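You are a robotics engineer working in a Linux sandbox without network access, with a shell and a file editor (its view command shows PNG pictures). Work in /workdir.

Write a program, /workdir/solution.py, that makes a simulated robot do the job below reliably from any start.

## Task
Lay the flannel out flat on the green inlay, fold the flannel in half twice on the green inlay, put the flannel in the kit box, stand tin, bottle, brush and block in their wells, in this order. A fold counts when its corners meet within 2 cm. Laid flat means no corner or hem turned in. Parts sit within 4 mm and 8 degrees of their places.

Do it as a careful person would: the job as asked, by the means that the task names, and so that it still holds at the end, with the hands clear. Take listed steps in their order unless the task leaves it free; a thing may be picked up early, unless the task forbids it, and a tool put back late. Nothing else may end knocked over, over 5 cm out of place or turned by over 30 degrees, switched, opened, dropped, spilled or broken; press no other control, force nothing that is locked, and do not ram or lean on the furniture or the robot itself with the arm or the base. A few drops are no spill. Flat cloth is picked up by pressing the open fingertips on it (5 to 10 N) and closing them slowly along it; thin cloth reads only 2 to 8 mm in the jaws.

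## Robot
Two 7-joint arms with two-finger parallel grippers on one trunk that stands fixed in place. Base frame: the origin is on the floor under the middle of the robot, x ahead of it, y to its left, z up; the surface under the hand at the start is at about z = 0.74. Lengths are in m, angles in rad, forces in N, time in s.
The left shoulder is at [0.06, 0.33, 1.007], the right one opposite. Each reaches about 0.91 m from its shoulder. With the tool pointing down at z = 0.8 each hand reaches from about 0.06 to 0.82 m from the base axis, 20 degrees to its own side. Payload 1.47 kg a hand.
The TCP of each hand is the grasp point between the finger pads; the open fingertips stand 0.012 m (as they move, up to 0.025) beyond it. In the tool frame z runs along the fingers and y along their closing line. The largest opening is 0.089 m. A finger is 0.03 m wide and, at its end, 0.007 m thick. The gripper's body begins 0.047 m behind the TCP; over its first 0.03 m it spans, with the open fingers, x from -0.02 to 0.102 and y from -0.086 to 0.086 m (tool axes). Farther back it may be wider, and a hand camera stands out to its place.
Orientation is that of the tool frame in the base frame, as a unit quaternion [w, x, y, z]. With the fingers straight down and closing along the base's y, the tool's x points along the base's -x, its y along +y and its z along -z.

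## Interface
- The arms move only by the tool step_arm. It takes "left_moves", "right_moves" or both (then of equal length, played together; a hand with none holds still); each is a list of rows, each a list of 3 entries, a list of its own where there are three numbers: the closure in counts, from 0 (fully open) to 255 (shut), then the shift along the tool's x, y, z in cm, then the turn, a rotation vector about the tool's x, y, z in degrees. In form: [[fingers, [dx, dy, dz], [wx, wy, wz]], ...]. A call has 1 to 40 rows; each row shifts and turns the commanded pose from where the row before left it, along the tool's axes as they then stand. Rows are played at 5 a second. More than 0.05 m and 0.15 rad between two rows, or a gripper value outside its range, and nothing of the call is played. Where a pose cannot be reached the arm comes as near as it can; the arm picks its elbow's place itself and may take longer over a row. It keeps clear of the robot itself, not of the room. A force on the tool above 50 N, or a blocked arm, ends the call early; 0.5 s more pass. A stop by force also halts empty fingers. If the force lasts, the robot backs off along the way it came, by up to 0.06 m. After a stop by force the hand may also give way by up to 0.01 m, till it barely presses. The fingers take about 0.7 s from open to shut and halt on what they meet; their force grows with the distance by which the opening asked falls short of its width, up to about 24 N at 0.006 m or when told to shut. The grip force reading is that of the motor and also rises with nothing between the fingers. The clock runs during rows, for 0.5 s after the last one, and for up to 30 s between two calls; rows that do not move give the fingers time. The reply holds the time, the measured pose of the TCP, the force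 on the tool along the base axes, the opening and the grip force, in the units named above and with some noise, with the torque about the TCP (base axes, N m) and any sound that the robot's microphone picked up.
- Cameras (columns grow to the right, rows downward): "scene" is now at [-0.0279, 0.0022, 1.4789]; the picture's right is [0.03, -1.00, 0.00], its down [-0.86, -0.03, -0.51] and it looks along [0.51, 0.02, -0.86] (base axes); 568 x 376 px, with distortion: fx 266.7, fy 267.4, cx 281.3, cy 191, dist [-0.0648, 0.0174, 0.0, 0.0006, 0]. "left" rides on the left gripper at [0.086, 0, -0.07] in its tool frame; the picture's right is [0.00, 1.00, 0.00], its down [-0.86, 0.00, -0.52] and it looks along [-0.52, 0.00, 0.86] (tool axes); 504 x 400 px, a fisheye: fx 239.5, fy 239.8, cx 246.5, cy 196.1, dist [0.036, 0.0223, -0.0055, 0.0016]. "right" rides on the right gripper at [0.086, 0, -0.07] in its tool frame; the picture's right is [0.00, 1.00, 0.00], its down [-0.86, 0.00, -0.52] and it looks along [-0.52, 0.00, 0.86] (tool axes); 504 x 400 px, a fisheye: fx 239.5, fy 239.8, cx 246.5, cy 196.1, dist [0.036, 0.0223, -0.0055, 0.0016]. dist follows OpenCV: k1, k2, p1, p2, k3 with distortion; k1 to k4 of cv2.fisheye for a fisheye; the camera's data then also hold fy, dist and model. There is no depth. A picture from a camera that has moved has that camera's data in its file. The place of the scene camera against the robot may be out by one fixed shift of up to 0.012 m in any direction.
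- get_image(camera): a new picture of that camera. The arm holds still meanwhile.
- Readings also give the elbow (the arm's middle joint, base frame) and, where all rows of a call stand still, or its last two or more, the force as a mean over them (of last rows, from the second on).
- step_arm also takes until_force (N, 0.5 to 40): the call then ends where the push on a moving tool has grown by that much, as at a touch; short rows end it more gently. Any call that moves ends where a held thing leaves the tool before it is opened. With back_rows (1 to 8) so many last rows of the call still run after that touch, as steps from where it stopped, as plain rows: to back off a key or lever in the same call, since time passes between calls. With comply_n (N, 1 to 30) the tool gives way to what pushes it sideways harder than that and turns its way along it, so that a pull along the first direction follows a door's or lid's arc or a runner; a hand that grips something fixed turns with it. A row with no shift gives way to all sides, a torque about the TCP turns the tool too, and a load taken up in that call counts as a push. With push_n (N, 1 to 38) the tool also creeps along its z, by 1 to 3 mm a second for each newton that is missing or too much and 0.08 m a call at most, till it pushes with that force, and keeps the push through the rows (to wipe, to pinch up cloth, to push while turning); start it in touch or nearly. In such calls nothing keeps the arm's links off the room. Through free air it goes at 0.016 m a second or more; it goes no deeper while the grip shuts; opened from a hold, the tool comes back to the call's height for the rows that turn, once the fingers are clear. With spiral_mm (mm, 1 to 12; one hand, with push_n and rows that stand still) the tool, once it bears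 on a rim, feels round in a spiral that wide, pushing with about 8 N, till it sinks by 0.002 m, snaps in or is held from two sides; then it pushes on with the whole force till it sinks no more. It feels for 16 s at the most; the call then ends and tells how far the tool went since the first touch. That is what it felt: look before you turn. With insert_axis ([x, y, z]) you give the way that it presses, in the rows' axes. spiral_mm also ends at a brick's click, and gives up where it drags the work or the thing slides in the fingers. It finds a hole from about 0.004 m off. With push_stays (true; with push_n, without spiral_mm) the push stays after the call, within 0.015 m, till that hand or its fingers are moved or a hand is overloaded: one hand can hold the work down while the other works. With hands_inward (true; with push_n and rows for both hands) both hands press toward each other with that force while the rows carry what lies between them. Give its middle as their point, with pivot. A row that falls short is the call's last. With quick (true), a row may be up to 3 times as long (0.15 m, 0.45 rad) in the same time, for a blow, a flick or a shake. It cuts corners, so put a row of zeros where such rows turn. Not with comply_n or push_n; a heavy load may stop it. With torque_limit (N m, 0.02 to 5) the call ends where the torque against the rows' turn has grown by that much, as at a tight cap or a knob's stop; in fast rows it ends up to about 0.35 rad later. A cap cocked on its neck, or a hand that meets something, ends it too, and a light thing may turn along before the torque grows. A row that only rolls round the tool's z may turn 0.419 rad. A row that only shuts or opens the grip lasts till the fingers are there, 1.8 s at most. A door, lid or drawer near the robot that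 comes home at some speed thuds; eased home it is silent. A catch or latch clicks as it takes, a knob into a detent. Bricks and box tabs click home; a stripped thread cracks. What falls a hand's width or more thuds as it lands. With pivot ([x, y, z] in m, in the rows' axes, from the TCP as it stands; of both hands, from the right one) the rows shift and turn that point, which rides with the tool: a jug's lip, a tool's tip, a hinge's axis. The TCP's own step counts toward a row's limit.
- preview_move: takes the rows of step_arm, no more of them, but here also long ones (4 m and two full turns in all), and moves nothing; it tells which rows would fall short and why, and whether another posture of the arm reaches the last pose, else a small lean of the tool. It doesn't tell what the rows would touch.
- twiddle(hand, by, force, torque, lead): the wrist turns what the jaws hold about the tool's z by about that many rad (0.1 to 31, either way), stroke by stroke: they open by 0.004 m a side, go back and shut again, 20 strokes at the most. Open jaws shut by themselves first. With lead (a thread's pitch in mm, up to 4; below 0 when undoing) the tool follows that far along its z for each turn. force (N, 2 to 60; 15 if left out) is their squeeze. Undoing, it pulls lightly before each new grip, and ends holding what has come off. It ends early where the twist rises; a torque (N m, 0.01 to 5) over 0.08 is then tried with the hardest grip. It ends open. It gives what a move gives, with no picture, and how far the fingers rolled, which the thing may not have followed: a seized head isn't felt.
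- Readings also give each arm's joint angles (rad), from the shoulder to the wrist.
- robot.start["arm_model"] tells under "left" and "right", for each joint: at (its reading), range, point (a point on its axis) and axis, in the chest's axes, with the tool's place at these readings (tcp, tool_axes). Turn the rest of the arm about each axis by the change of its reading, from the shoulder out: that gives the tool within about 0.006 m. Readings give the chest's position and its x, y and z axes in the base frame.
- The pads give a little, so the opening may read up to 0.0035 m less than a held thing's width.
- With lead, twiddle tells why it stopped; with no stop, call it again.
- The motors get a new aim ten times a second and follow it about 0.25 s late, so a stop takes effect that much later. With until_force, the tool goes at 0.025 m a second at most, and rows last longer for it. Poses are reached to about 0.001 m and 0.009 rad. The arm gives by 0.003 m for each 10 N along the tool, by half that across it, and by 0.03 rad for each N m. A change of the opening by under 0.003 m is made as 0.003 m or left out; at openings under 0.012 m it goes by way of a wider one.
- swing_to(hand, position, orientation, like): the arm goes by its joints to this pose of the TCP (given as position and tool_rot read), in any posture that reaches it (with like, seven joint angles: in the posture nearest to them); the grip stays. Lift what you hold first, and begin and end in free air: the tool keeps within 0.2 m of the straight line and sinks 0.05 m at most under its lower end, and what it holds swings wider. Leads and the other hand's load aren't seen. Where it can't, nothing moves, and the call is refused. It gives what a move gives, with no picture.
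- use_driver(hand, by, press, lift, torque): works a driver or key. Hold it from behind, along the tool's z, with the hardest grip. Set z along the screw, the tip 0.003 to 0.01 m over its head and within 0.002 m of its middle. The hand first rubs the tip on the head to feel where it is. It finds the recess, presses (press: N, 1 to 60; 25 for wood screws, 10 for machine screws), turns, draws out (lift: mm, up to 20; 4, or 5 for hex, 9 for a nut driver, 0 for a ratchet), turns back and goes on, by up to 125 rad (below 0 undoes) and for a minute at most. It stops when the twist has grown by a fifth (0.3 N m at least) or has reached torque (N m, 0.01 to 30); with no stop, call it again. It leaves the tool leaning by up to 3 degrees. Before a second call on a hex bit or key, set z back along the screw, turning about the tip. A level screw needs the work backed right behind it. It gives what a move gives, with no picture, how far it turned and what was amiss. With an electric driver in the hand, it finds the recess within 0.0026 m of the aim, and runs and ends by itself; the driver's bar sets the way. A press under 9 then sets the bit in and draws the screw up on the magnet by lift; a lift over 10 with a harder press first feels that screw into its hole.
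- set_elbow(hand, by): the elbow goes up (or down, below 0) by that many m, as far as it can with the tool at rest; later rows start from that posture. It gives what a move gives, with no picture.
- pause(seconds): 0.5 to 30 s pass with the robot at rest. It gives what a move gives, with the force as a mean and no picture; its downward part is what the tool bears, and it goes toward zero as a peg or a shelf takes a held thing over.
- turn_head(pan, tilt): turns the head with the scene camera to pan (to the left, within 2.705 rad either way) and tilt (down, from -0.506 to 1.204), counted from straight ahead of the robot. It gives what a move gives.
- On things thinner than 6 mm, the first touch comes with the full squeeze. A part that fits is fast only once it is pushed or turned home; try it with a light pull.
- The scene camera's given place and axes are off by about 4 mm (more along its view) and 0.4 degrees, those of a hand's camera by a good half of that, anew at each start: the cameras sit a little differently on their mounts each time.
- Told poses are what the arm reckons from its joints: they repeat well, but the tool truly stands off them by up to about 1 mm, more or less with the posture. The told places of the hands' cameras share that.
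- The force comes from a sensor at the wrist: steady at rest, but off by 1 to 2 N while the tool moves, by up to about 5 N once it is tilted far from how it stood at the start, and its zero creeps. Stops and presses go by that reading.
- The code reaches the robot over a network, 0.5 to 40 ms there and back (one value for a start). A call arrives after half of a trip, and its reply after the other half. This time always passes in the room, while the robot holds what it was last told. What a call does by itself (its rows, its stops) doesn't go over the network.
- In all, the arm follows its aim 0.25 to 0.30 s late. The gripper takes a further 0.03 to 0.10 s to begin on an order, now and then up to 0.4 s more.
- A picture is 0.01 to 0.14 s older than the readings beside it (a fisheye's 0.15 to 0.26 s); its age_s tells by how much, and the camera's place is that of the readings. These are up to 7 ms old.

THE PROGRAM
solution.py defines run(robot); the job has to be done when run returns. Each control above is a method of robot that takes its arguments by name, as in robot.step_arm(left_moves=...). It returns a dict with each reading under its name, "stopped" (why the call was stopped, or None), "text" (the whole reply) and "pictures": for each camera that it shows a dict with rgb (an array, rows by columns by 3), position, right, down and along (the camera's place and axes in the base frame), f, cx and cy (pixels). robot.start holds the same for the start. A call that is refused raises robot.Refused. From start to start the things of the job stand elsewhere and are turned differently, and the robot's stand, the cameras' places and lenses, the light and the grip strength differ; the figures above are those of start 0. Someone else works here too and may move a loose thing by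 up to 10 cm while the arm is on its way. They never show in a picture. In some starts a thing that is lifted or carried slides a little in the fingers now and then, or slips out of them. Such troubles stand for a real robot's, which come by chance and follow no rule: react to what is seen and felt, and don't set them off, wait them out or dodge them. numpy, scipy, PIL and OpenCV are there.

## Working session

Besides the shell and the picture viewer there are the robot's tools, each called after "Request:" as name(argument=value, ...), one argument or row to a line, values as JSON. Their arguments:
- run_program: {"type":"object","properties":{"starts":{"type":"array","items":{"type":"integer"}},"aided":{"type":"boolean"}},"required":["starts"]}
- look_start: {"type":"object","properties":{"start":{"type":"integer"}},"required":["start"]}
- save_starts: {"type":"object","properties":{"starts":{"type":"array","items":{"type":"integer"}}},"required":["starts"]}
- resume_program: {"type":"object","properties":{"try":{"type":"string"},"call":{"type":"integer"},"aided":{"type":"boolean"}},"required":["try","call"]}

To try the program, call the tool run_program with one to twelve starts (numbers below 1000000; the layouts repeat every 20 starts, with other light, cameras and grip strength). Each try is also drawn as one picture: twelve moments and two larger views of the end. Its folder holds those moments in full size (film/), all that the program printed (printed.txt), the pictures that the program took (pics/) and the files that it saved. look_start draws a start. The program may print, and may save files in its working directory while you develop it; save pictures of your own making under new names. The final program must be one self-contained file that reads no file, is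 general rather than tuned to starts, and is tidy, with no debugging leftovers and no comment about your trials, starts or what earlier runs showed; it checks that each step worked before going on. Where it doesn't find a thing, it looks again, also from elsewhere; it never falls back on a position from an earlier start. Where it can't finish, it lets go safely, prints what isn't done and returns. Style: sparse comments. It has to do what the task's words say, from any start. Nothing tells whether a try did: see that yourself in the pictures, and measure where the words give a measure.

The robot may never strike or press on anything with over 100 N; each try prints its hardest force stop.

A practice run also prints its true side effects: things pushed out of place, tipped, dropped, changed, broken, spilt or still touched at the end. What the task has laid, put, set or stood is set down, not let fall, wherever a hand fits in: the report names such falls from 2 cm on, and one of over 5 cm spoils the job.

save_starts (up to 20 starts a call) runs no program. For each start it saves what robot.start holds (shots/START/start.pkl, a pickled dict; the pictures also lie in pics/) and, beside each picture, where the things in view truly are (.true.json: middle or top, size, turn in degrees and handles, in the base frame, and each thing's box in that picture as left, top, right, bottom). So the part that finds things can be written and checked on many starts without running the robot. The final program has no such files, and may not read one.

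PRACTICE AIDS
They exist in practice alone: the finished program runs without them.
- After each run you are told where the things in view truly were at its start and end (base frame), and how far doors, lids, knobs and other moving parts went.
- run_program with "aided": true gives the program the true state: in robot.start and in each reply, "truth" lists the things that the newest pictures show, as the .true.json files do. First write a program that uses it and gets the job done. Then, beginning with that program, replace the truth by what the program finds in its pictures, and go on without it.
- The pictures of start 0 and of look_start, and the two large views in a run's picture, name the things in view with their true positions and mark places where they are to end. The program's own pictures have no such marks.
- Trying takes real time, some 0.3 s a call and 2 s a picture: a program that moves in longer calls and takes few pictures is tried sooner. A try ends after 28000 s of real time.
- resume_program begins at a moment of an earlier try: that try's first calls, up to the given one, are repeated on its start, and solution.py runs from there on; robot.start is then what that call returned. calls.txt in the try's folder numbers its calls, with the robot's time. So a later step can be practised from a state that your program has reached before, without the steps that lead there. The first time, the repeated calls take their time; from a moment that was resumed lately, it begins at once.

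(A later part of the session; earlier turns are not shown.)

```bash
cd /workdir && ls dev && ls runs | sed 's/_start.*//' | uniq -c | awk '{printf "%s:%s ", $2, $1}'; echo; cat dev/harness.py dev/h3.py dev/x12.py
```

```text
base.py
c.py
cam.py
dry.py
drycloth.py
dryrun.py
e1.py
e10.py
e11.py
e12.py
e13.py
e14.py
e15.py
e16.py
e17.py
e2.py
e3.py
e4.py
e5.py
e6.py
e7.py
e8.py
e9.py
h2.py
h3.py
harness.py
items.py
k.py
k2.py
kin.py
mkstate.py
noitems.py
off.py
p1.py
plancheck.py
s.py
sp.py
tools.py
v.py
w.py
x1.py
x10.py
x11.py
x12.py
x2.py
x3.py
x4.py
x5.py
x6.py
x7.py
x8.py
x9.py
002:1 003:4 004:2 005:6 006:10 007:1 008:1 009:1 010:1 011:1 012:1 013:1 014:1 015:1 016:1 017:1 018:1 019:1 020:10 021:6 022:10 023:1 024:1 025:1 026:10 027:10 028:1 029:1 030:1 031:1 032:1 033:1 034:10 035:1 036:12 037:12 038:1 039:1 040:1 041:1 042:1 043:1 044:1 045:1 046:1 047:12 048:12 

import time, pickle, os
LOG=open('log.txt','w')
def log(*a):
    print(*[np.round(x,3).tolist() if isinstance(x,np.ndarray) else (round(x,4) if isinstance(x,float) else x) for x in a],file=LOG,flush=True)
SIG={0: [0.3876, 0.0573, 1.0599, 0.3857, -0.2556, 1.0872], 1: [0.3799, 0.0943, 1.0846, 0.4148, -0.2048, 1.0568], 2: [0.4628, -0.0019, 1.0597, 0.3746, -0.272, 1.0838], 3: [0.4435, 0.131, 0.9928, 0.4373, -0.3595, 1.0657], 4: [0.5456, 0.023, 1.0247, 0.4425, -0.3324, 1.0427], 5: [0.458, 0.0667, 1.0228, 0.4466, -0.4063, 1.0471], 6: [0.459, 0.1976, 1.0661, 0.4168, -0.201, 1.0218], 7: [0.4353, 0.1566, 1.0369, 0.4126, -0.2095, 1.0839], 8: [0.5431, 0.2445, 0.9837, 0.4229, -0.1883, 1.0356], 9: [0.4124, 0.2106, 1.0703, 0.4273, -0.1774, 1.0203], 10: [0.4446, 0.128, 1.0173, 0.4519, -0.3261, 0.9855], 11: [0.3824, 0.0851, 1.0727, 0.4457, -0.3304, 0.9954], 12: [0.382, 0.0863, 1.0654, 0.4189, -0.1965, 1.0215], 13: [0.4242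, 0.1855, 1.0547, 0.4494, -0.2082, 0.9867], 14: [0.4311, 0.1686, 1.0001, 0.5445, -0.2361, 0.9974], 15: [0.4528, 0.096, 1.0515, 0.4699, -0.4212, 1.0164], 16: [0.3804, 0.0925, 1.0735, 0.4689, -0.2561, 1.003], 17: [0.3783, 0.1026, 1.0764, 0.4141, -0.206, 1.0503], 18: [0.445, 0.1275, 1.0225, 0.4028, -0.2274, 1.0442], 19: [0.4343, 0.158, 0.996, 0.4686, -0.256, 0.9996]}
def layout(robot):
    v=np.array(robot.start['left_position']+robot.start['right_position'])
    return min(SIG,key=lambda k:np.linalg.norm(v-SIG[k]))
STATE={'n':0,'truth':None,'tag':'','t0':time.time()}
_call=Rig.call
def call(self,name,**k):
    t=time.time(); STATE['n']+=1
    try: r=_call(self,name,**k)
    except self.robot.Refused as e:
        log('#',STATE['n'],name,'REFUSED',e); raise
    if r.get('truth'): STATE['truth']=r['truth']
    extra=[l for l in r['text'].split('head pan')[-1].split('\n')[1:] if not l.startswith('stopped')] if 'head pan' in r['text'] else ''
    hs=[h for h in HANDS if h+'_moves' in k or k.get('hand')==h]
    log('#',STATE['n'],name,k.get('camera',''),'t=%s'%r.get('t'),'(%.0f)'%(time.time()-t),(r.get('stopped') or '')[:110],extra or '',
        *['%s %s F%s w%s/%s'%(h[0],r[h+'_position'],r[h+'_force'],r[h+'_gripper_width'],r[h+'_finger_force']) for h in hs if h+'_position' in r])
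    if name=='get_image':
        pickle.dump({'pic':r['pictures'][k['camera']],'cam':k['camera'],'truth':r.get('truth'),'last':{a:b for a,b in self.now.items() if a not in('pictures','arm_model')}},open('p%03d_%s.pkl'%(STATE['n'],STATE['tag'] or k['camera']),'wb'))
    return r
Rig.call=call
_play=Rig.play
def play(self,poses,**k):
    why=_play(self,poses,**k)
    off={h:norm(self.place(h)-p[-1][0]) for h,p in poses.items()}
    if not why and max(off.values())>0.004 and not k.get('push_n'): log('   SHORT',{h:round(v,3) for h,v in off.items()},[l for l in self.now['text'].split('\n') if not l.startswith(('left_','right_','chest','head','t:'))],*[self.joints(h) for h in off])
    return why
Rig.play=play
def true(name,top=False):
    for x in STATE['truth'] or []:
        if x['name']==name and (name!='kit box' or ('top' in x)==top): return x
def corners(say=True):
    f=true('flannel')
    if f and say: log('   TRUE cloth',f['own_corners'],f['lies_open'],f['top_z'],{k:v for k,v in f.items() if k not in('own_corners','lies_open','top_z','name','corners','centre')})
    return f and np.array(f['own_corners'])
def snap(rig,cam,tag):
    STATE['tag']=tag; c=rig.look(cam); STATE['tag']=''; return c
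def boot(robot,n):
    "rig and table at a resumed moment of start n"
    s=pickle.load(open('/workdir/shots/%d/start.pkl'%n,'rb'))
    robot.start.setdefault('arm_model',s['arm_model'])
    if 'left_position' not in robot.start: robot.start.update(robot.pause(seconds=0.5))
    rig=Rig(robot); t=Table(rig); t.survey(t.read(Cam(s['pictures']['scene']),'scene')); STATE['truth']=robot.start.get('truth'); return rig,t
def save_state(scene):
    t=scene.table
    pickle.dump({'table':{k:v for k,v in t.__dict__.items() if k not in('rig','grid')},'wall':t.rig.wall,'box':(scene.box.mid,scene.box.yaw,scene.box.z),'things':[(x.kind.name,x.mid,x.axes) for x in scene.things.values()]},open('state.pkl','wb'))
def boot2(robot,run):
    n=int(run.split('start')[-1])%20
    rig,t=boot(robot,n); s=pickle.load(open('/workdir/runs/%s/state.pkl'%run,'rb')); t.__dict__.update(s['table']); rig.wall=s['wall']
    sc=Scene(t); sc.box=Box(*s['box']); K={k.name:k for k in KINDS}; sc.things={n:Thing(K[n],m,a) for n,m,a in s['things']}
    return rig,t,sc
def variant():
    "next number from a counter shared by parallel tries"
    for k in range(100):
        try: os.mkdir('/workdir/state/v%d'%k); return k
        except FileExistsError: pass
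def qs(s):
    q=Quad(s); return 'area %.2f sides %s diag %s blunt %.0f stray %.0f'%(s.area/SIDE**2,np.round(q.sides*1e3).astype(int).tolist(),np.round(q.diagonals*1e3).astype(int).tolist(),q.blunt*1e3,q.stray*1e3)
def tc():
    f=true('flannel')
    if not f: return ''
    C=np.array(f['own_corners']); D=np.round(1e3*np.array([norm(C[i]-C[j]) for i,j in((0,1),(1,2),(2,3),(3,0),(0,2),(1,3))])).astype(int).tolist()
    return '| open %s d %s'%(f['lies_open'],D)
def tuck(s):
    f=true('flannel')
    if not f or s.area<0.7*SIDE**2: return ''
    q=Quad(s); C=np.array(f['own_corners'])[:,:2]; k=q.facing(toward(0))
    return 'tuck FR,FL,NL,NR %s'%[int(1e3*np.linalg.norm(C-q.corners[(k+i)%4],axis=1).min()) for i in range(4)]
wrapm(Flannel,'overview',lambda s,r,*a:log('VIEW',STATE['n'],qs(r),tc(),tuck(r)),'over')
wrapm(Flannel,'closer',lambda s,r,sh,h,tip:r[1] is None and log('GONE',h,tip),'close')
wrapm(Flannel,'unmoved',lambda s,r,*a:r or log('MOVED'),'hover')
wrapm(Flannel,'draw_out',lambda s,r,*a:(STATE.update(tag='cone'),log('DRAW',STATE['n'],r)))
wrapm(Flannel,'plan_spread',lambda s,r,*a:log('SPREAD',r and (np.round(r[0]['left'],2).tolist(),np.round(r[0]['right'],2).tolist(),[round(x) for x in r[2].values()],r[3])))
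wrapm(Flannel,'hang_and_lay',lambda s,r,*a:log('LAID',STATE['n'],r,round(norm(np.subtract(*s.let_go_at)),3) if r else ''))
for nm in('pull','wipe_open','turn_over','fetch','flatten','drape','into_box'): wrapm(Flannel,nm,lambda s,r,*a,nm=nm:log(nm.upper(),STATE['n'],r if isinstance(r,bool) else ''))
wrapm(Flannel,'is_folded',lambda s,r,sh,k:log('FOLDED',k,r))
wrapm(Flannel,'is_in_box',lambda s,r,sh:log('INBOX',r,np.abs(s.scene.box.local(sh.line)-Box.BAY).max(0)))
wrapm(Pincers,'abandon',lambda s,r,*a:log('ABANDON',STATE['n']))
wrapm(Pincers,'pinch',lambda s,r,t,*a:log('PINCH',STATE['n'],r,[s.rig.width(h) for h in t[0]]))
wrapm(Pincers,'go',lambda s,r,*a:r or log('GOFAIL',STATE['n'],[s.rig.width(h) for h in HANDS]))
wrapm(Table,'fit_mounts',lambda *a:0); STATE['tag']='cal'
_run=run
def run(robot):
    STATE['truth']=robot.start.get('truth')
    try: _run(robot)
    except Exception:
        import traceback; log('CRASH',traceback.format_exc()); print('crash')
    log('END',STATE['n'],round(time.time()-STATE['t0']))
wrapm(Pincers,'unpinch',lambda s,r,h,*a:h and log('UNPINCH',STATE['n']))
wrapm(Pincers,'unpinch',lambda s,r,h,*a:h and log('UNPINCH',STATE['n']))
_press=Pincers.press
def press(self,hands,op,*a,**k):
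    _press(self,hands,op,*a,**k)
Pincers.press=press
_pull=Flannel.pull
def pull(self,shape,spots,slide):
    m=spots.mean(0)-shape.mid; e=unit(spots[0]-spots[1]); kind='side' if norm(m)>0.06 else 'diag' if norm(spots[0]-spots[1])>0.31 else 'mid'
    log('NOTE',kind,round(bearing(m)) if kind=='side' else round(bearing(e))%180,round(slide*1e3)); return _pull(self,shape,spots,slide)
Flannel.pull=pull
V=variant(); LIMIT=1450
_ov=Flannel.overview
def overview(self,*a,**k):
    if STATE.get('flat') and time.time()-STATE['t0']>LIMIT: raise Trouble('time')
    return _ov(self,*a,**k)
Flannel.overview=overview
_fl=Flannel.flatten
def flatten(self,s):
    STATE['flat']=True; s=_fl(self,s); STATE['flat']=False
    if true('flannel'): C=np.array(true('flannel')['own_corners']); log('NOTE flat',round(time.time()-STATE['t0']),C)
    return s
Flannel.flatten=flatten
def peek(self,tag,eye,h,heading,lean,op=0.0887):
    STATE['tag']=tag; return self.table.view('left',eye-0.1*h*toward(heading),h,heading,lean,op)
_f2=Flannel.fold_twice
def fold_twice(self,shape):
    shape=_f2(self,shape); log('NOTE fold2',true('flannel') and np.array(true('flannel')['own_corners']))
    return shape
Flannel.fold_twice=fold_twice

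wrapm(Pincers,'choose',lambda s,p,paths,pinches=(None,),*a:list(pinches)==[None] and log('NOTE',p[0] and ('E%d,%d'%(p[0][0][3],100*(p[0][0][0][1]-p[0][-1][0][1])) if p[0][0][3] else 'flat')))
def spread_mm():
    f=true('flannel')
    if not f: return ''
    C=np.array(f['own_corners']); return 'xy %.0f 3d %.0f'%tuple(1e3*max(norm((a-b)[:k]) for a in C for b in C) for k in(2,3)),np.round(1e3*(C-C.mean(0)*(1,1,0)-(0,0,.74))).astype(int).tolist()
def fold_twice(self,shape):
    shape=_f2(self,shape); log('NOTE fold2',*spread_mm()); return shape
Flannel.fold_twice=fold_twice
wrapm(Flannel,'is_in_box',lambda s,r,sh:log('NOTE box',*spread_mm()))
_pa=Flannel.put_away
def put_away(self):
    log('variant',V); save_state(self.scene)
    try: _pa(self)
    except Trouble as e: log('NOTE trouble',repr(e))
Flannel.put_away=put_away
Stower.stow_all=lambda s:None
let_go_and_park=lambda t:None
```

```bash
cd /workdir && cat src/00_head.py src/30_rig.py src/50_cloth.py src/90_run.py
```

```text
import itertools

import cv2
import numpy as np
from scipy import ndimage, optimize
from scipy.spatial.transform import Rotation

HANDS = ('left', 'right')
SIDES = {'left': 1, 'right': -1}
EYE = np.array([0.086, 0.0, -0.07])
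UP = np.array([0.0, 0.0, 1.0])


class Trouble(Exception):
    """A step could not be done."""


class Unreachable(Trouble):
    """An arm can't take a pose."""


def unit(v):
    v = np.asarray(v, float)
    return v / (np.linalg.norm(v) + 1e-12)


def norm(v):
    return float(np.linalg.norm(v))


def wrap(deg, period=360.0):
    return (deg + period / 2) % period - period / 2


def bearing(v):
    return float(np.degrees(np.arctan2(v[1], v[0])))


def toward(deg):
    return np.array([np.cos(np.radians(deg)), np.sin(np.radians(deg))])


def across(v):
    return np.array([-v[1], v[0]], float)


def at(xy, z):
    return np.array([xy[0], xy[1], z], float)


def ramp(x, zero, one):
    return np.clip((x - zero) / (one - zero), 0.0, 1.0)


def turn(rotvec):
    return cv2.Rodrigues(np.asarray(rotvec, float))[0]


def turn_of(R):
    return Rotation.from_matrix(R).as_rotvec()


def spin(deg):
    return turn(UP * np.radians(deg))


def aim(heading, lean=(0.0, 0.0)):
    """Tool axes with the camera side toward a heading and the fingers leaning off the plumb line (degrees)."""
    tilt = turn(np.radians([lean[1], -lean[0], 0.0]))
    return tilt @ spin(heading) @ np.diag([1.0, -1.0, -1.0])


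def aim_of(R):
    z = R[:, 2]
    lean = unit(z[:2]) * np.degrees(np.arctan2(norm(z[:2]), -z[2]))
    return bearing(turn(np.radians([-lean[1], lean[0], 0.0])) @ R[:, 0]), lean


OPENINGS = [0.0, 0.0056, 0.0121, 0.0187, 0.0328, 0.0468, 0.068, 0.0887]
COUNTS = [255, 240, 220, 200, 160, 120, 60, 0]


# Balls that wrap a gripper and its camera: x, y, z in the tool's axes, and radius.
HAND_BALLS = np.array([
    [0, 0.01, 0.005, 0.02], [0, -0.01, 0.005, 0.02], [0, 0.03, -0.055, 0.027], [0, -0.03, -0.055, 0.027],
    [0, 0.018, -0.1, 0.037], [0, -0.018, -0.1, 0.037], [0, 0, -0.16, 0.048], [0, 0, -0.205, 0.045],
    [0, 0, -0.255, 0.047], [-0.04, 0, -0.1, 0.026], [0.097, 0, -0.085, 0.023], [0.06, 0, -0.11, 0.016]])


def fingertip(opening):
    """How far the fingertips stand beyond the TCP."""
    return float(np.interp(opening, [0.03, 0.045, 0.06, 0.075, 0.0887], [0.025, 0.0235, 0.021, 0.0172, 0.012]))


def finger_balls(opening):
    """Small balls that wrap the two fingers, as in HAND_BALLS."""
    heights = np.linspace(fingertip(opening) - 0.0035, -0.03, 7)
    radii = 0.0035 + 0.14 * (heights[0] - heights)
    return np.array([(x * (0.015 - r), y * (opening / 2 + r), z, r)
                     for z, r in zip(heights, radii) for x in (-1, 0, 1) for y in (-1, 1)])


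def counts(width):
    return int(round(np.interp(width, OPENINGS, COUNTS)))


class Rig:
    """The two arms and the cameras, commanded in the base frame."""

    def __init__(self, robot):
        self.robot = robot
        self.now = robot.start
        chest = np.array(self.now['chest position'], float)
        self.chain = {h: Chain(self.now['arm_model'][h], chest, self.now['chest axes']) for h in HANDS}
        self.wall, self.ceiling = -np.inf, np.inf
        self.opening = {h: self.width(h) if self.width(h) > 0.009 else 0.0 for h in HANDS}

    def call(self, name, **args):
        reply = getattr(self.robot, name)(**args)
        if 'left_position' in reply:
            self.now = reply
        return reply

    def look(self, camera):
        return Cam(self.call('get_image', camera=camera)['pictures'][camera])

    def place(self, hand):
        return np.array(self.now[hand + '_position'], float)

    def axes(self, hand):
        w, x, y, z = self.now[hand + '_tool_rot']
        return Rotation.from_quat([x, y, z, w]).as_matrix()

    def joints(self, hand):
        return np.array(self.now[hand + '_joint angles'], float)

    def width(self, hand):
        return float(self.now[hand + '_gripper_width'])

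    def force(self, hand):
        return np.array(self.now.get(hand + '_mean force', self.now[hand + '_force']), float)

    def azimuth(self, hand, p):
        return bearing(p[:2] - self.chain[hand].point[0][:2])

    def elbow_turn(self, hand, p, R):
        """The third joint's angle: the right arm reaches left partly by it, to keep its elbow off the wall."""
        return 0.5 * np.radians(max(self.azimuth(hand, p - 0.15 * R[:, 2]), 0.0)) if hand == 'right' else 0.0

    def posture(self, hand, p, R):
        """Joint angles for a pose with the elbow up; None if out of reach."""
        chain = self.chain[hand]
        side = chain.axis[0][2]
        az = self.azimuth(hand, p - 0.15 * R[:, 2])
        roll, third = np.radians(wrap(aim_of(R)[0] - az)), self.elbow_turn(hand, p, R)
        q = chain.solve(p, R, [side * np.radians(az) - third, 0.2, third, 1.9, 0, 1.0, -side * roll], lean=third)
        if q is None:
            return None
        q[[4, 6]] = wrap(q[[4, 6]], 2 * np.pi)
        return q if chain.allows(q) else None

    def comfortable(self, hand, p, R, bend=0.75):
        q = self.posture(hand, p, R)
        return q is not None and bend < q[3] < 2.97 and self.off_wall(hand, q) > 0.008

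    def off_wall(self, hand, q):
        points, radii = self.balls(hand, q, 0.0887)
        return np.min(points[:, 1] - radii) - self.wall

    def reach(self, hand, place, heading, lean=(0.0, 0.0), along=None):
        """The pose place(axes) with no more added lean (outward, or only along a line) than the arm needs."""
        out = toward(self.azimuth(hand, place(aim(heading, lean))))
        if along is not None:
            out = along * np.sign(along @ out)
        for more in sorted(range(-30, 46, 3), key=abs):
            R = aim(heading, lean + more * out)
            if self.comfortable(hand, place(R), R, 0.96):
                return place(R), R
        raise Unreachable

    def swing(self, hand, p, R):
        """Go to a pose by the joints, higher up if the hand would dip toward the table on the way."""
        p0, R0 = self.place(hand), self.axes(hand)
        for lift in (0.0, 0.05, 0.1):
            q0 = self.chain[hand].solve(p0 + lift * UP, R0, self.joints(hand))
            q1 = self.posture(hand, p + lift * UP, R)
            if q0 is None or q1 is None:
                return
            path = [self.balls(hand, q, 0.0887) for q in np.linspace(q0, q1, 16)]
            sides, lows = np.array([np.min(points[:, 1:] - radii[:, None], 0) for points, radii in path]).T
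            if sides.min() < min(sides[0] - 0.004, self.wall):
                return
            if lows.min() > min(lows[0] - lift, lows[-1] - lift, self.ceiling) - 0.005:
                break
        if lift and self.move({hand: [(p0 + lift * UP, None)]}):
            return
        x, y, z, w = Rotation.from_matrix(R).as_quat()
        try:
            reply = self.call('swing_to', hand=hand, position=(p + lift * UP).tolist(),
                              orientation=[w, x, y, z], like=q1.tolist())
        except self.robot.Refused:
            return
        if reply['stopped']:
            raise Unreachable('the %s arm is blocked' % hand)
        if lift:
            self.move({hand: [(p, R)]}, rest=1)

    def balls(self, hand, q, opening):
        tcp, R, points, axes = self.chain[hand].frames(q)
        local = HAND_BALLS[:, :3].copy()
        local[:4, 1] += np.sign(local[:4, 1]) * opening * np.array([0.45, 0.45, 0.35, 0.35])
        elbow, wrist = points[3], points[5]
        bend = wrist + axes[4] * (axes[4] @ (elbow - wrist))
        fore, yoke = bend - wrist, wrist - 0.055 * axes[5]
        limb = [wrist, yoke, yoke + 0.2 * fore, wrist + 0.45 * fore, wrist + 0.7 * fore, bend, elbow]
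        return np.vstack([tcp + local @ R.T, limb]), np.r_[HAND_BALLS[:, 3], 0.05, 0.047, 0.042, 0.058, 0.058, 0.07, 0.11]

    def room(self, q, opening):
        """The least gap between the two arms, from a hand to its own arm's column, or from an arm to the wall."""
        def gap(a, ra, b, rb):
            return np.min(np.linalg.norm(a[:, None] - b, axis=-1) - ra[:, None] - rb)

        arms = [self.balls(h, q[h], opening[h]) for h in HANDS]
        gaps = [gap(*arms[0], *arms[1]), np.min(arms[1][0][:, 1] - arms[1][1]) - self.wall + 0.004]
        for hand, (points, radii) in zip(HANDS, arms):
            shoulder, n = self.chain[hand].point[0], len(HAND_BALLS)
            column = np.array([shoulder - 0.2 * UP, shoulder - 0.11 * UP, shoulder, (shoulder + points[-1]) / 2])
            gaps.append(gap(points[:n], radii[:n], column, np.array([0.065, 0.07, 0.095, 0.07])))
        return min(gaps)

    def rehearse(self, poses, q=None, clearance=None):
        """Follow poses in thought as the arm would; gives the least gap (-1 if it can't) and the last joints."""
        q = dict(q or {h: self.joints(h) for h in HANDS})
        opening, gap = dict(self.opening), np.inf
        for stage in zip(*poses.values()):
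            for hand, (p, R, width) in zip(poses, stage):
                q[hand], opening[hand] = self.chain[hand].solve(p, R, q[hand], rounds=10), width
                if q[hand] is None or not self.chain[hand].allows(q[hand]):
                    return -1.0, None
                if clearance:
                    gap = min(gap, clearance(hand, q[hand], width))
            gap = min(gap, self.room(q, opening))
            if gap < -0.01:
                return gap, None
        return gap, q

    def route(self, ways, step=0.045, rate=0.12, start=None):
        """Rows' poses through each hand's waypoints (place, axes[, opening]); None keeps the value."""
        state = dict(start or {h: (self.place(h), self.axes(h), self.opening[h]) for h in ways})
        poses = {h: [] for h in ways}
        for stage in zip(*ways.values()):
            legs, rows = {}, 1
            for hand, point in zip(ways, stage):
                p0, R0, w0 = state[hand]
                p1, R1, w1 = [old if new is None else new for new, old in zip((*point, None), state[hand])]
                (h0, l0), (h1, l1) = aim_of(R0), aim_of(R1)
                a0, a1 = self.azimuth(hand, p0), self.azimuth(hand, p1)
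                twist = wrap(h1 - h0)
                if max(norm(l0), norm(l1)) < 40 and abs(twist) > 12:
                    twist = a1 + wrap(h1 - a1) - a0 - wrap(h0 - a0)  # never through the wrist's end stop
                swept = np.radians(np.hypot(twist, norm(l1 - l0)))
                rows = max(rows, int(np.ceil(norm(p1 - p0) / step)), int(np.ceil(swept / rate)))
                legs[hand] = (p0, p1 - p0, h0, twist, l0, l1 - l0, w0, w1 - w0)
                state[hand] = (np.asarray(p1, float), R1, w1)
            for hand, (p0, dp, h0, dh, l0, dl, w0, dw) in legs.items():
                poses[hand] += [(p0 + u * dp, aim(h0 + u * dh, l0 + u * dl), w0 + u * dw)
                                for u in np.arange(1, rows + 1) / rows]
        return poses

    def play(self, poses, **options):
        rows = {}
        for hand, path in poses.items():
            p, R = self.place(hand), self.axes(hand)
            rows[hand] = []
            for q, S, width in path:
                rows[hand].append([counts(width), np.round(R.T @ (q - p) * 100, 4).tolist(),
                                   np.round(np.degrees(turn_of(R.T @ S)), 4).tolist()])
                p, R = q, S
        for i in range(0, max(map(len, rows.values())), 40):
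            reply = self.call('step_arm', **{h + '_moves': r[i:i + 40] for h, r in rows.items()}, **options)
            for hand, path in poses.items():
                self.opening[hand] = path[min(i + 39, len(path) - 1)][2]
            if reply['stopped']:
                return reply['stopped']
        return None

    def move(self, ways, step=0.045, rate=0.12, rest=0, **options):
        poses = self.route(ways, step, rate)
        return self.play({h: path + path[-1:] * rest for h, path in poses.items()}, **options)

    def fly(self, ways, drift=0.7):
        """Free moves of empty hands: along the waypoints if the arms can, else by the joints to the last one."""
        poses = self.route(ways, 0.09, 0.26)
        gap, q = self.rehearse(poses)
        if gap > 0.004 and all(abs(q[h][2] - self.elbow_turn(h, *poses[h][-1][:2])) < drift for h in ways):
            if self.play({h: path + path[-1:] * 2 for h, path in poses.items()}, quick=True):
                return False
        if not self.arrived(poses):
            try:
                for hand in list(ways) * len(ways):
                    if not self.arrived({hand: poses[hand]}):
                        self.swing(hand, *poses[hand][-1][:2])
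            except Unreachable:
                return False
            widths = {h: path[-1][2] for h, path in poses.items() if counts(path[-1][2]) != counts(self.opening[h])}
            if widths and self.arrived(poses):
                self.grip(widths)
        return self.arrived(poses)

    def arrived(self, poses, slack=0.012):
        return all(norm(self.place(h) - path[-1][0]) < slack and norm(turn_of(self.axes(h).T @ path[-1][1])) < 0.06
                   for h, path in poses.items())

    def grip(self, widths, rows=1, rest=0, **options):
        moves = {}
        for hand, width in widths.items():
            way = list(np.linspace(self.opening[hand], width, rows + 1)[1:]) + [width] * rest
            moves[hand + '_moves'] = [[counts(w), [0, 0, 0], [0, 0, 0]] for w in way]
            self.opening[hand] = width
        return self.call('step_arm', **moves, **options)['stopped']


SIDE = 0.312


class Shape:
    """The flannel's silhouette on the table, with its pointed places."""

    def __init__(self, grid, mask):
        self.grid, self.mask = grid, mask
        self.area = mask.sum() * grid.cell ** 2
        self.mid = grid.xy[mask].mean(0)
        line = ndimage.gaussian_filter1d(grid.outline(mask), 1.0, axis=0, mode='wrap')
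        if np.sum(line[:, 0] * np.roll(line[:, 1], -1) - line[:, 1] * np.roll(line[:, 0], -1)) < 0:
            line = line[::-1]
        arc = np.r_[0, np.cumsum(np.linalg.norm(np.diff(line, axis=0, append=line[:1]), axis=1))]
        even = np.arange(0, arc[-1], 0.002)
        self.line = np.stack([np.interp(even, arc, np.r_[c, c[0]]) for c in line.T], -1)

    def cover(self, xy, radius):
        offsets = self.grid.cell * (np.argwhere(disc(radius / self.grid.cell)) - np.ceil(radius / self.grid.cell))
        return float(self.grid.read(self.mask, xy + offsets).mean())

    def nearest(self, xy):
        return self.line[np.argmin(np.linalg.norm(self.line - xy, axis=1))]

    def tips(self, widest=140):
        """Convex vertices as (place, inward direction, angle)."""
        a, b = np.roll(self.line, 11, 0) - self.line, np.roll(self.line, -11, 0) - self.line
        angle = np.degrees(np.arctan2(b[:, 0] * a[:, 1] - b[:, 1] * a[:, 0], np.sum(a * b, 1))) % 360
        peaks = np.flatnonzero((angle == ndimage.minimum_filter1d(angle, 19, mode='wrap')) & (angle < widest))
        return [(self.line[i], unit(unit(a[i]) + unit(b[i])), angle[i]) for i in peaks]

    def bulge(self, a, b):
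        """How far the outline strays from the straight line between two of its points."""
        i, j = sorted(np.argmin(np.linalg.norm(self.line - end, axis=1)) for end in (a, b))
        off = np.abs((self.line - a) @ across(unit(b - a)))
        return min(off[i:j + 1].max(), np.r_[off[j:], off[:i + 1]].max())

    def pinch_near(self, xy, closing, opening, share=0.6):
        """The pinch nearest to a place at which both fingertips stand on cloth."""
        steps = np.arange(-0.06, 0.0601, 0.002)
        spots = xy + np.stack(np.meshgrid(steps, steps), -1).reshape(-1, 2)
        pad = np.array([u * across(closing) + v * closing for u in np.linspace(-0.014, 0.014, 8) for v in (-0.002, 0.002)])
        stand = [self.grid.read(self.mask, spots[:, None] + pad + s * (opening / 2 + 0.003) * closing).mean(1)
                 for s in (-1, 1)]
        cost = np.linalg.norm(spots - xy, axis=1) + 0.3 * np.maximum(share - np.minimum(*stand), 0)
        return spots[np.argmin(cost)]


class Quad:
    """The four-sided figure that fits a silhouette, with its corners counterclockwise."""

    def __init__(self, shape):
        line = np.roll(shape.line, -np.argmax(np.linalg.norm(shape.line - shape.mid, axis=1)), 0)
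        opposite = np.argmax(np.linalg.norm(line - line[0], axis=1))
        off = (line - line[0]) @ across(line[opposite] - line[0])
        ends = [0, np.argmin(off[:opposite]), opposite, opposite + np.argmax(off[opposite:]), len(line)]
        edges = []
        for i, j in zip(ends, ends[1:]):
            part = line[np.linspace(0.9 * i + 0.1 * j, 0.1 * i + 0.9 * j, 60).astype(int) % len(line)]
            normal = np.linalg.svd(part - part.mean(0))[2][1]
            edges.append(np.r_[normal, normal @ part.mean(0)])
        pairs = np.stack([np.roll(edges, 1, 0), edges], 1)
        self.corners = np.array([np.linalg.lstsq(pair[:, :2], pair[:, 2], rcond=None)[0] for pair in pairs])
        following = np.roll(self.corners, -1, 0)
        self.mid, self.middles = self.corners.mean(0), (self.corners + following) / 2
        self.sides = np.linalg.norm(following - self.corners, axis=1)
        self.diagonals = np.linalg.norm(self.corners[:2] - self.corners[2:], axis=1)
        ways = (following - self.corners) / self.sides[:, None]
        self.outward = np.array([unit(way) for way in np.roll(ways, 1, 0) - ways])
        self.gaps = np.array([np.linalg.norm(line - corner, axis=1).min() for corner in self.corners])
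        self.blunt = self.gaps.max()
        self.stray = np.abs(line @ np.array(edges)[:, :2].T - np.array(edges)[:, 2]).min(1).max()

    def shifts(self, side):
        """The shortest moves that take the corners to those of a square."""
        spokes = (self.corners - self.mid) @ (1, 1j)
        turns = 1j ** np.arange(4)
        moves = side / np.sqrt(2) * turns * np.exp(1j * np.angle(np.sum(spokes / turns))) - spokes
        return np.c_[moves.real, moves.imag]

    def corner_at(self, xy):
        return int(np.argmin(np.linalg.norm(self.corners - xy, axis=1)))

    def facing(self, direction):
        """The number of the side that faces most toward a direction."""
        return int(np.argmax([unit(middle - self.mid) @ direction for middle in self.middles]))


def cloth_plan(table, cam, height=0.003):
    """Plan views of where a picture shows the flannel, and of where it can tell."""
    grid, z = table.grid, table.z + height
    sure = (cam.blue < -0.52) & (cam.red > 0.2) & (cam.red < 0.56) & (cam.value > 25) & ~cam.hidden
    likely = (cam.red > 0.19) & (cam.blue < -0.2) & (cam.value > 12) & ~cam.hidden
    sure, likely = (grid.warp(cam, image, z) > 0.5 for image in (sure, likely))
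    on_inlay = np.all((grid.xy > table.low + 0.006) & (grid.xy < table.high - 0.006), -1)
    sure = largest(grow(shrink(sure, 1), 2)) & sure
    mask = sure | (likely & on_inlay & grow(sure, 5))
    mask = ndimage.binary_fill_holes(shrink(grow(mask, 1.5), 1.5))
    return largest(mask), grid.warp(cam, cam.hidden, z, 1.0) < 0.5
def let_go_and_park(table):
    """Set down what a hand may still hold, and take both hands out of the way."""
    rig = table.rig
    for hand in HANDS:
        p = rig.place(hand)
        if rig.width(hand) - rig.opening[hand] > 0.0007 and rig.now[hand + '_finger_force'] > 3:
            rig.move({hand: [(at(p, table.z + TIP + 0.01), None)]}, 0.01, until_force=4)
            rig.grip({hand: rig.width(hand) + 0.012}, rest=3)
        if p[2] < table.z + 0.12 or rig.place(hand)[2] < table.z + 0.12:
            rig.move({hand: [(at(rig.place(hand), table.z + 0.15), None)]}, 0.02)
    table.park()


def run(robot):
    table = Table(Rig(robot))
    scene = Scene(table)
    todo = ['flannel']
    try:
        table.find()
    except Trouble as trouble:
        print('Nothing is done:', trouble)
        return
    try:
        table.calibrate()
        scene.survey(NAMES)
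        Flannel(scene).put_away()
        todo = []
        Stower(scene).stow_all()
    except (Trouble, robot.Refused) as trouble:
        todo += [name for name in NAMES if name not in scene.stowed]
        print('Not put away: %s (%s)' % (', '.join(todo), trouble))
    let_go_and_park(table)
```

```bash
cd /workdir && cat dev/s.py && ls runs/048_start41 | tr '\n' ' ' && python dev/s.py 048 0.15 0.001 5 41:122,134,149 46:161,179 47:103,115,132 54:115,133 58:168,186,202 57:102,139
```

```text
exec(open('/workdir/dev/off.py').read())
# ortho views centred on the cloth: s.py run half cell cols start:call,call ...
r=sys.argv[1]; half=float(sys.argv[2]); cell=float(sys.argv[3]); cols=int(sys.argv[4]); ims=[];lb=[]
for a in sys.argv[5:]:
    n,cs=a.split(':')
    for c in cs.split(','):
        d=pickle.load(open(glob.glob('runs/%s_start%s/p%03d_*.pkl'%(r,n,int(c)))[0],'rb')); x=[x for x in d['truth'] if x['name']=='flannel'][0]
        g=np.array(x['centre'][:2]); grid=Grid(g-half,g+half,cell); i=plan_img(grid,Cam(d['pic']),x['centre'][2])
        i=np.clip((i.astype(float)-50)*1.4,0,255).astype(np.uint8)
        for k,p in enumerate(x['own_corners']): cv2.circle(i,ppx(grid,p),3,(0,0,255),1); cv2.putText(i,str(k),np.add(ppx(grid,p),4),0,0.45,(255,0,0))
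        ims.append(i); lb.append('%s/%s'%(n,c))
sheet(ims,cols,'/tmp/a.png',lb,1)
calls.txt film film.png log.txt p003_cal.pkl p005_cal.pkl p007_cal.pkl p009_cal.pkl p011_cal.pkl p013_cal.pkl p015_cal.pkl p018_cal.pkl p020_cal.pkl p022_cal.pkl p024_cal.pkl p026_cal.pkl p028_cal.pkl p030_cal.pkl p033_survey.pkl p035_survey.pkl p037_survey.pkl p040_over.pkl p042_close.pkl p049_cone.pkl p051_close.pkl p061_over.pkl p063_close.pkl p064_close.pkl p075_over.pkl p077_hover.pkl p078_hover.pkl p085_over.pkl p089_hover.pkl p090_hover.pkl p097_over.pkl p101_hover.pkl p102_hover.pkl p110_over.pkl p112_hover.pkl p113_hover.pkl p122_over.pkl p124_hover.pkl p125_hover.pkl p134_over.pkl p137_over.pkl p139_hover.pkl p140_hover.pkl p149_over.pkl pics printed.txt solution.py state.pkl 
```

View /tmp/a.png

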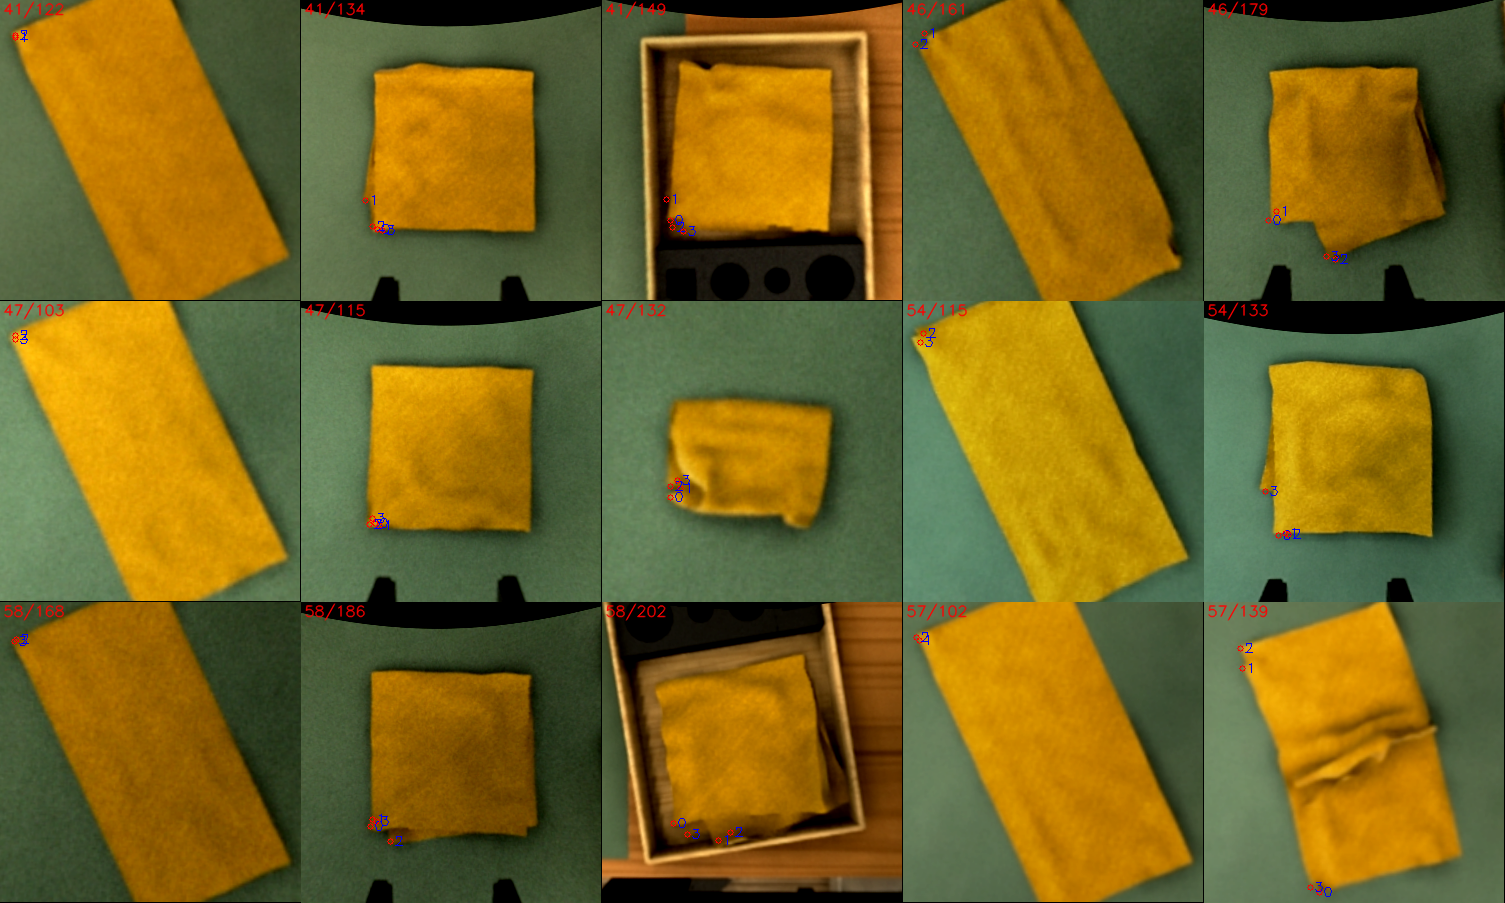

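```bash
cd /workdir && awk '/^# 5[2-9] /,/^# 66 /' runs/048_start51/log.txt | cut -c1-420 | head -40; echo ----; awk '/^# 5[2-9] /,/^# 62 /' runs/048_start53/log.txt | cut -c1-420| head -30; echo ---; awk '/^# 11[4-9] /,/^END/' runs/048_start53/log.txt | cut -c1-420| head -30
```

```text
# 52 step_arm  t=87.0 (52)   l [0.5755, 0.3832, 0.7757] F[0.2, -0.1, 0.0] w0.0019/26.0
DRAW 52 True
# 53 step_arm  t=88.9 (16)   r [0.4299, 0.0904, 1.0085] F[0.0, -0.5, 0.1] w0.04/0.2
# 54 get_image right t=None (3)  
# 55 swing_to  t=92.6 (27)   r [0.4688, 0.1286, 0.8591] F[-0.1, -0.1, -0.1] w0.04/0.1
# 56 get_image right t=None (2)  
# 57 step_arm  t=94.3 (14)   r [0.4732, 0.13, 0.7688] F[0.0, -0.1, -0.2] w0.04/0.1
# 58 step_arm  t=101.9 (84)   r [0.4741, 0.1334, 0.7666] F[-0.9, 0.4, 8.0] w0.0047/4.6
# 59 step_arm  t=103.3 (13)   r [0.4734, 0.1311, 0.8005] F[-0.3, -0.2, 0.2] w0.0025/25.7
   SHORT {'right': 0.007} ["right joints allow a turn about the tool's z of: [3.84, -3.142]"] [0.536, 0.728, 0.387, 1.55, -0.318, 0.923, -0.209]
PINCH 59 True [0.0025]
NOTE E28,0
# 60 step_arm  t=107.8 (59)   l [0.1808, 0.3209, 1.1324] F[0.0, -0.2, -0.2] w0.0019/25.5 r [0.1811, 0.0617, 1.1326] F[-0.1, -0.6, -0.2] w0.0025/25.8
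# 61 step_arm  t=109.6 (17) stopped in row 2 (right hand): the force on the tool changed by as much as was asked; the commanded pose now l  l [0.1807, 0.342, 1.1326] F[-0.1, -1.5, -0.4] w0.0019/25.7 r [0.1814, 0.0411, 1.1325] F[0.0, 1.7, -0.1] w0.0025/25.6
GOFAIL 61 [0.0019, 0.0025]
LAID 61 False 
GOFAIL 61 [0.0019, 0.0025]
# 62 step_arm  t=111.6 (19)   l [0.1811, 0.3417, 1.2329] F[0.0, 0.2, -0.4] w0.022/0.1 r [0.1814, 0.041, 1.2321] F[-0.5, -0.6, -0.2] w0.0223/0.1
ABANDON 62
# 63 step_arm  t=114.9 (21)   r [0.399, -0.2382, 0.9893] F[0.0, 0.0, 0.1] w0.0415/0.0
# 64 step_arm  t=117.1 (15)   l [0.3867, 0.1606, 1.0752] F[0.0, 0.0, -0.2] w0.0403/0.1
# 65 get_image left t=None (2)  
# 66 step_arm  t=118.4 (6)   r [0.4, -0.2394, 0.9901] F[0.0, 0.0, -0.2] w0.0415/0.0
----
# 52 step_arm  t=86.5 (24)   r [0.4512, 0.1831, 0.8591] F[0.4, 0.0, -0.2] w0.0399/0.1
# 53 get_image right t=None (2)  
# 54 step_arm  t=88.2 (13)   r [0.455, 0.1829, 0.7692] F[0.3, -0.1, 0.3] w0.0399/0.1
# 55 step_arm  t=95.8 (95)   r [0.4551, 0.1849, 0.7665] F[-0.5, -0.6, 7.9] w0.0027/4.8
# 56 step_arm  t=97.1 (16)   r [0.4545, 0.183, 0.8004] F[0.4, 0.3, -0.5] w0.0027/4.4
   SHORT {'right': 0.006} ["right joints allow a turn about the tool's z of: [3.491, -3.316]"] [0.513, 0.888, 0.592, 1.356, -0.522, 1.058, 0.063]
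PINCH 56 True [0.0027]
NOTE E10,0
# 57 step_arm  t=101.8 (67)   l [0.1728, 0.3584, 1.134] F[-0.2, -0.3, 0.6] w0.002/28.1 r [0.1749, 0.1012, 1.1357] F[0.1, 0.2, -0.1] w0.0027/4.8
# 58 step_arm  t=103.4 (20) stopped in row 2 (right hand): the force on the tool changed by as much as was asked; the commanded pose now l  l [0.1736, 0.3752, 1.1344] F[-0.3, -1.8, 1.0] w0.002/27.9 r [0.1753, 0.0829, 1.1352] F[-0.1, 1.6, -0.2] w0.0027/4.8
GOFAIL 58 [0.002, 0.0027]
LAID 58 False 
# 59 step_arm  t=108.2 (66)   l [0.521, 0.343, 0.7961] F[-0.1, -1.5, 0.9] w0.002/27.4 r [0.5207, 0.0536, 0.7961] F[0.0, 0.7, 0.7] w0.0027/4.1
# 60 step_arm  t=110.2 (12)   l [0.5205, 0.3438, 0.8957] F[-0.1, -0.6, 0.2] w0.0219/0.1 r [0.5208, 0.0534, 0.8954] F[0.2, -0.5, -0.6] w0.0228/0.1
ABANDON 60
# 61 step_arm  t=112.9 (5)   r [0.3989, -0.1899, 0.9901] F[0.1, -0.1, 0.2] w0.0388/0.1
# 62 step_arm  t=115.1 (4)   l [0.3875, 0.2, 1.0756] F[0.3, -0.1, 0.2] w0.0399/0.0
---
# 114 swing_to  t=243.9 (24)   r [0.5056, 0.2326, 0.8607] F[0.4, 0.2, -0.1] w0.0388/0.0
# 115 get_image right t=None (2)  
# 116 step_arm  t=245.5 (11)   r [0.5058, 0.2316, 0.7706] F[0.4, 0.6, -0.2] w0.0388/0.0
# 117 step_arm  t=249.1 (34)   r [0.5075, 0.2346, 0.7673] F[-0.2, 0.3, 7.9] w0.0027/27.9
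# 118 step_arm  t=250.4 (12)   r [0.505, 0.2334, 0.7991] F[0.4, 0.7, -0.7] w0.0027/27.8
   SHORT {'right': 0.009} ["right joints allow a turn about the tool's z of: [3.665, -2.967]"] [0.663, 1.056, 0.433, 1.005, -0.387, 1.049, -0.236]
PINCH 118 True [0.0027]
NOTE E10,0
# 119 step_arm  t=255.0 (51)   l [0.173, 0.3303, 1.1331] F[-0.4, -0.4, 0.5] w0.002/27.4 r [0.1741, 0.1423, 1.1356] F[0.2, 0.1, 0.0] w0.0027/28.2
# 120 step_arm  t=256.4 (13) stopped in row 2 (left hand): the force on the tool changed by as much as was asked; the commanded pose now li  l [0.1731, 0.3418, 1.1339] F[-0.5, -1.4, 0.6] w0.002/27.6 r [0.1741, 0.1303, 1.1363] F[0.1, 1.3, -0.3] w0.0027/28.0
GOFAIL 120 [0.002, 0.0027]
LAID 120 False 
GOFAIL 120 [0.002, 0.0027]
# 121 step_arm  t=258.3 (14)   l [0.1729, 0.3423, 1.234] F[-0.1, -0.5, 0.5] w0.0219/0.1 r [0.1739, 0.1301, 1.2357] F[0.1, 0.2, 0.0] w0.0228/0.1
ABANDON 121
NOTE trouble Trouble('time')
END 121 1706
```

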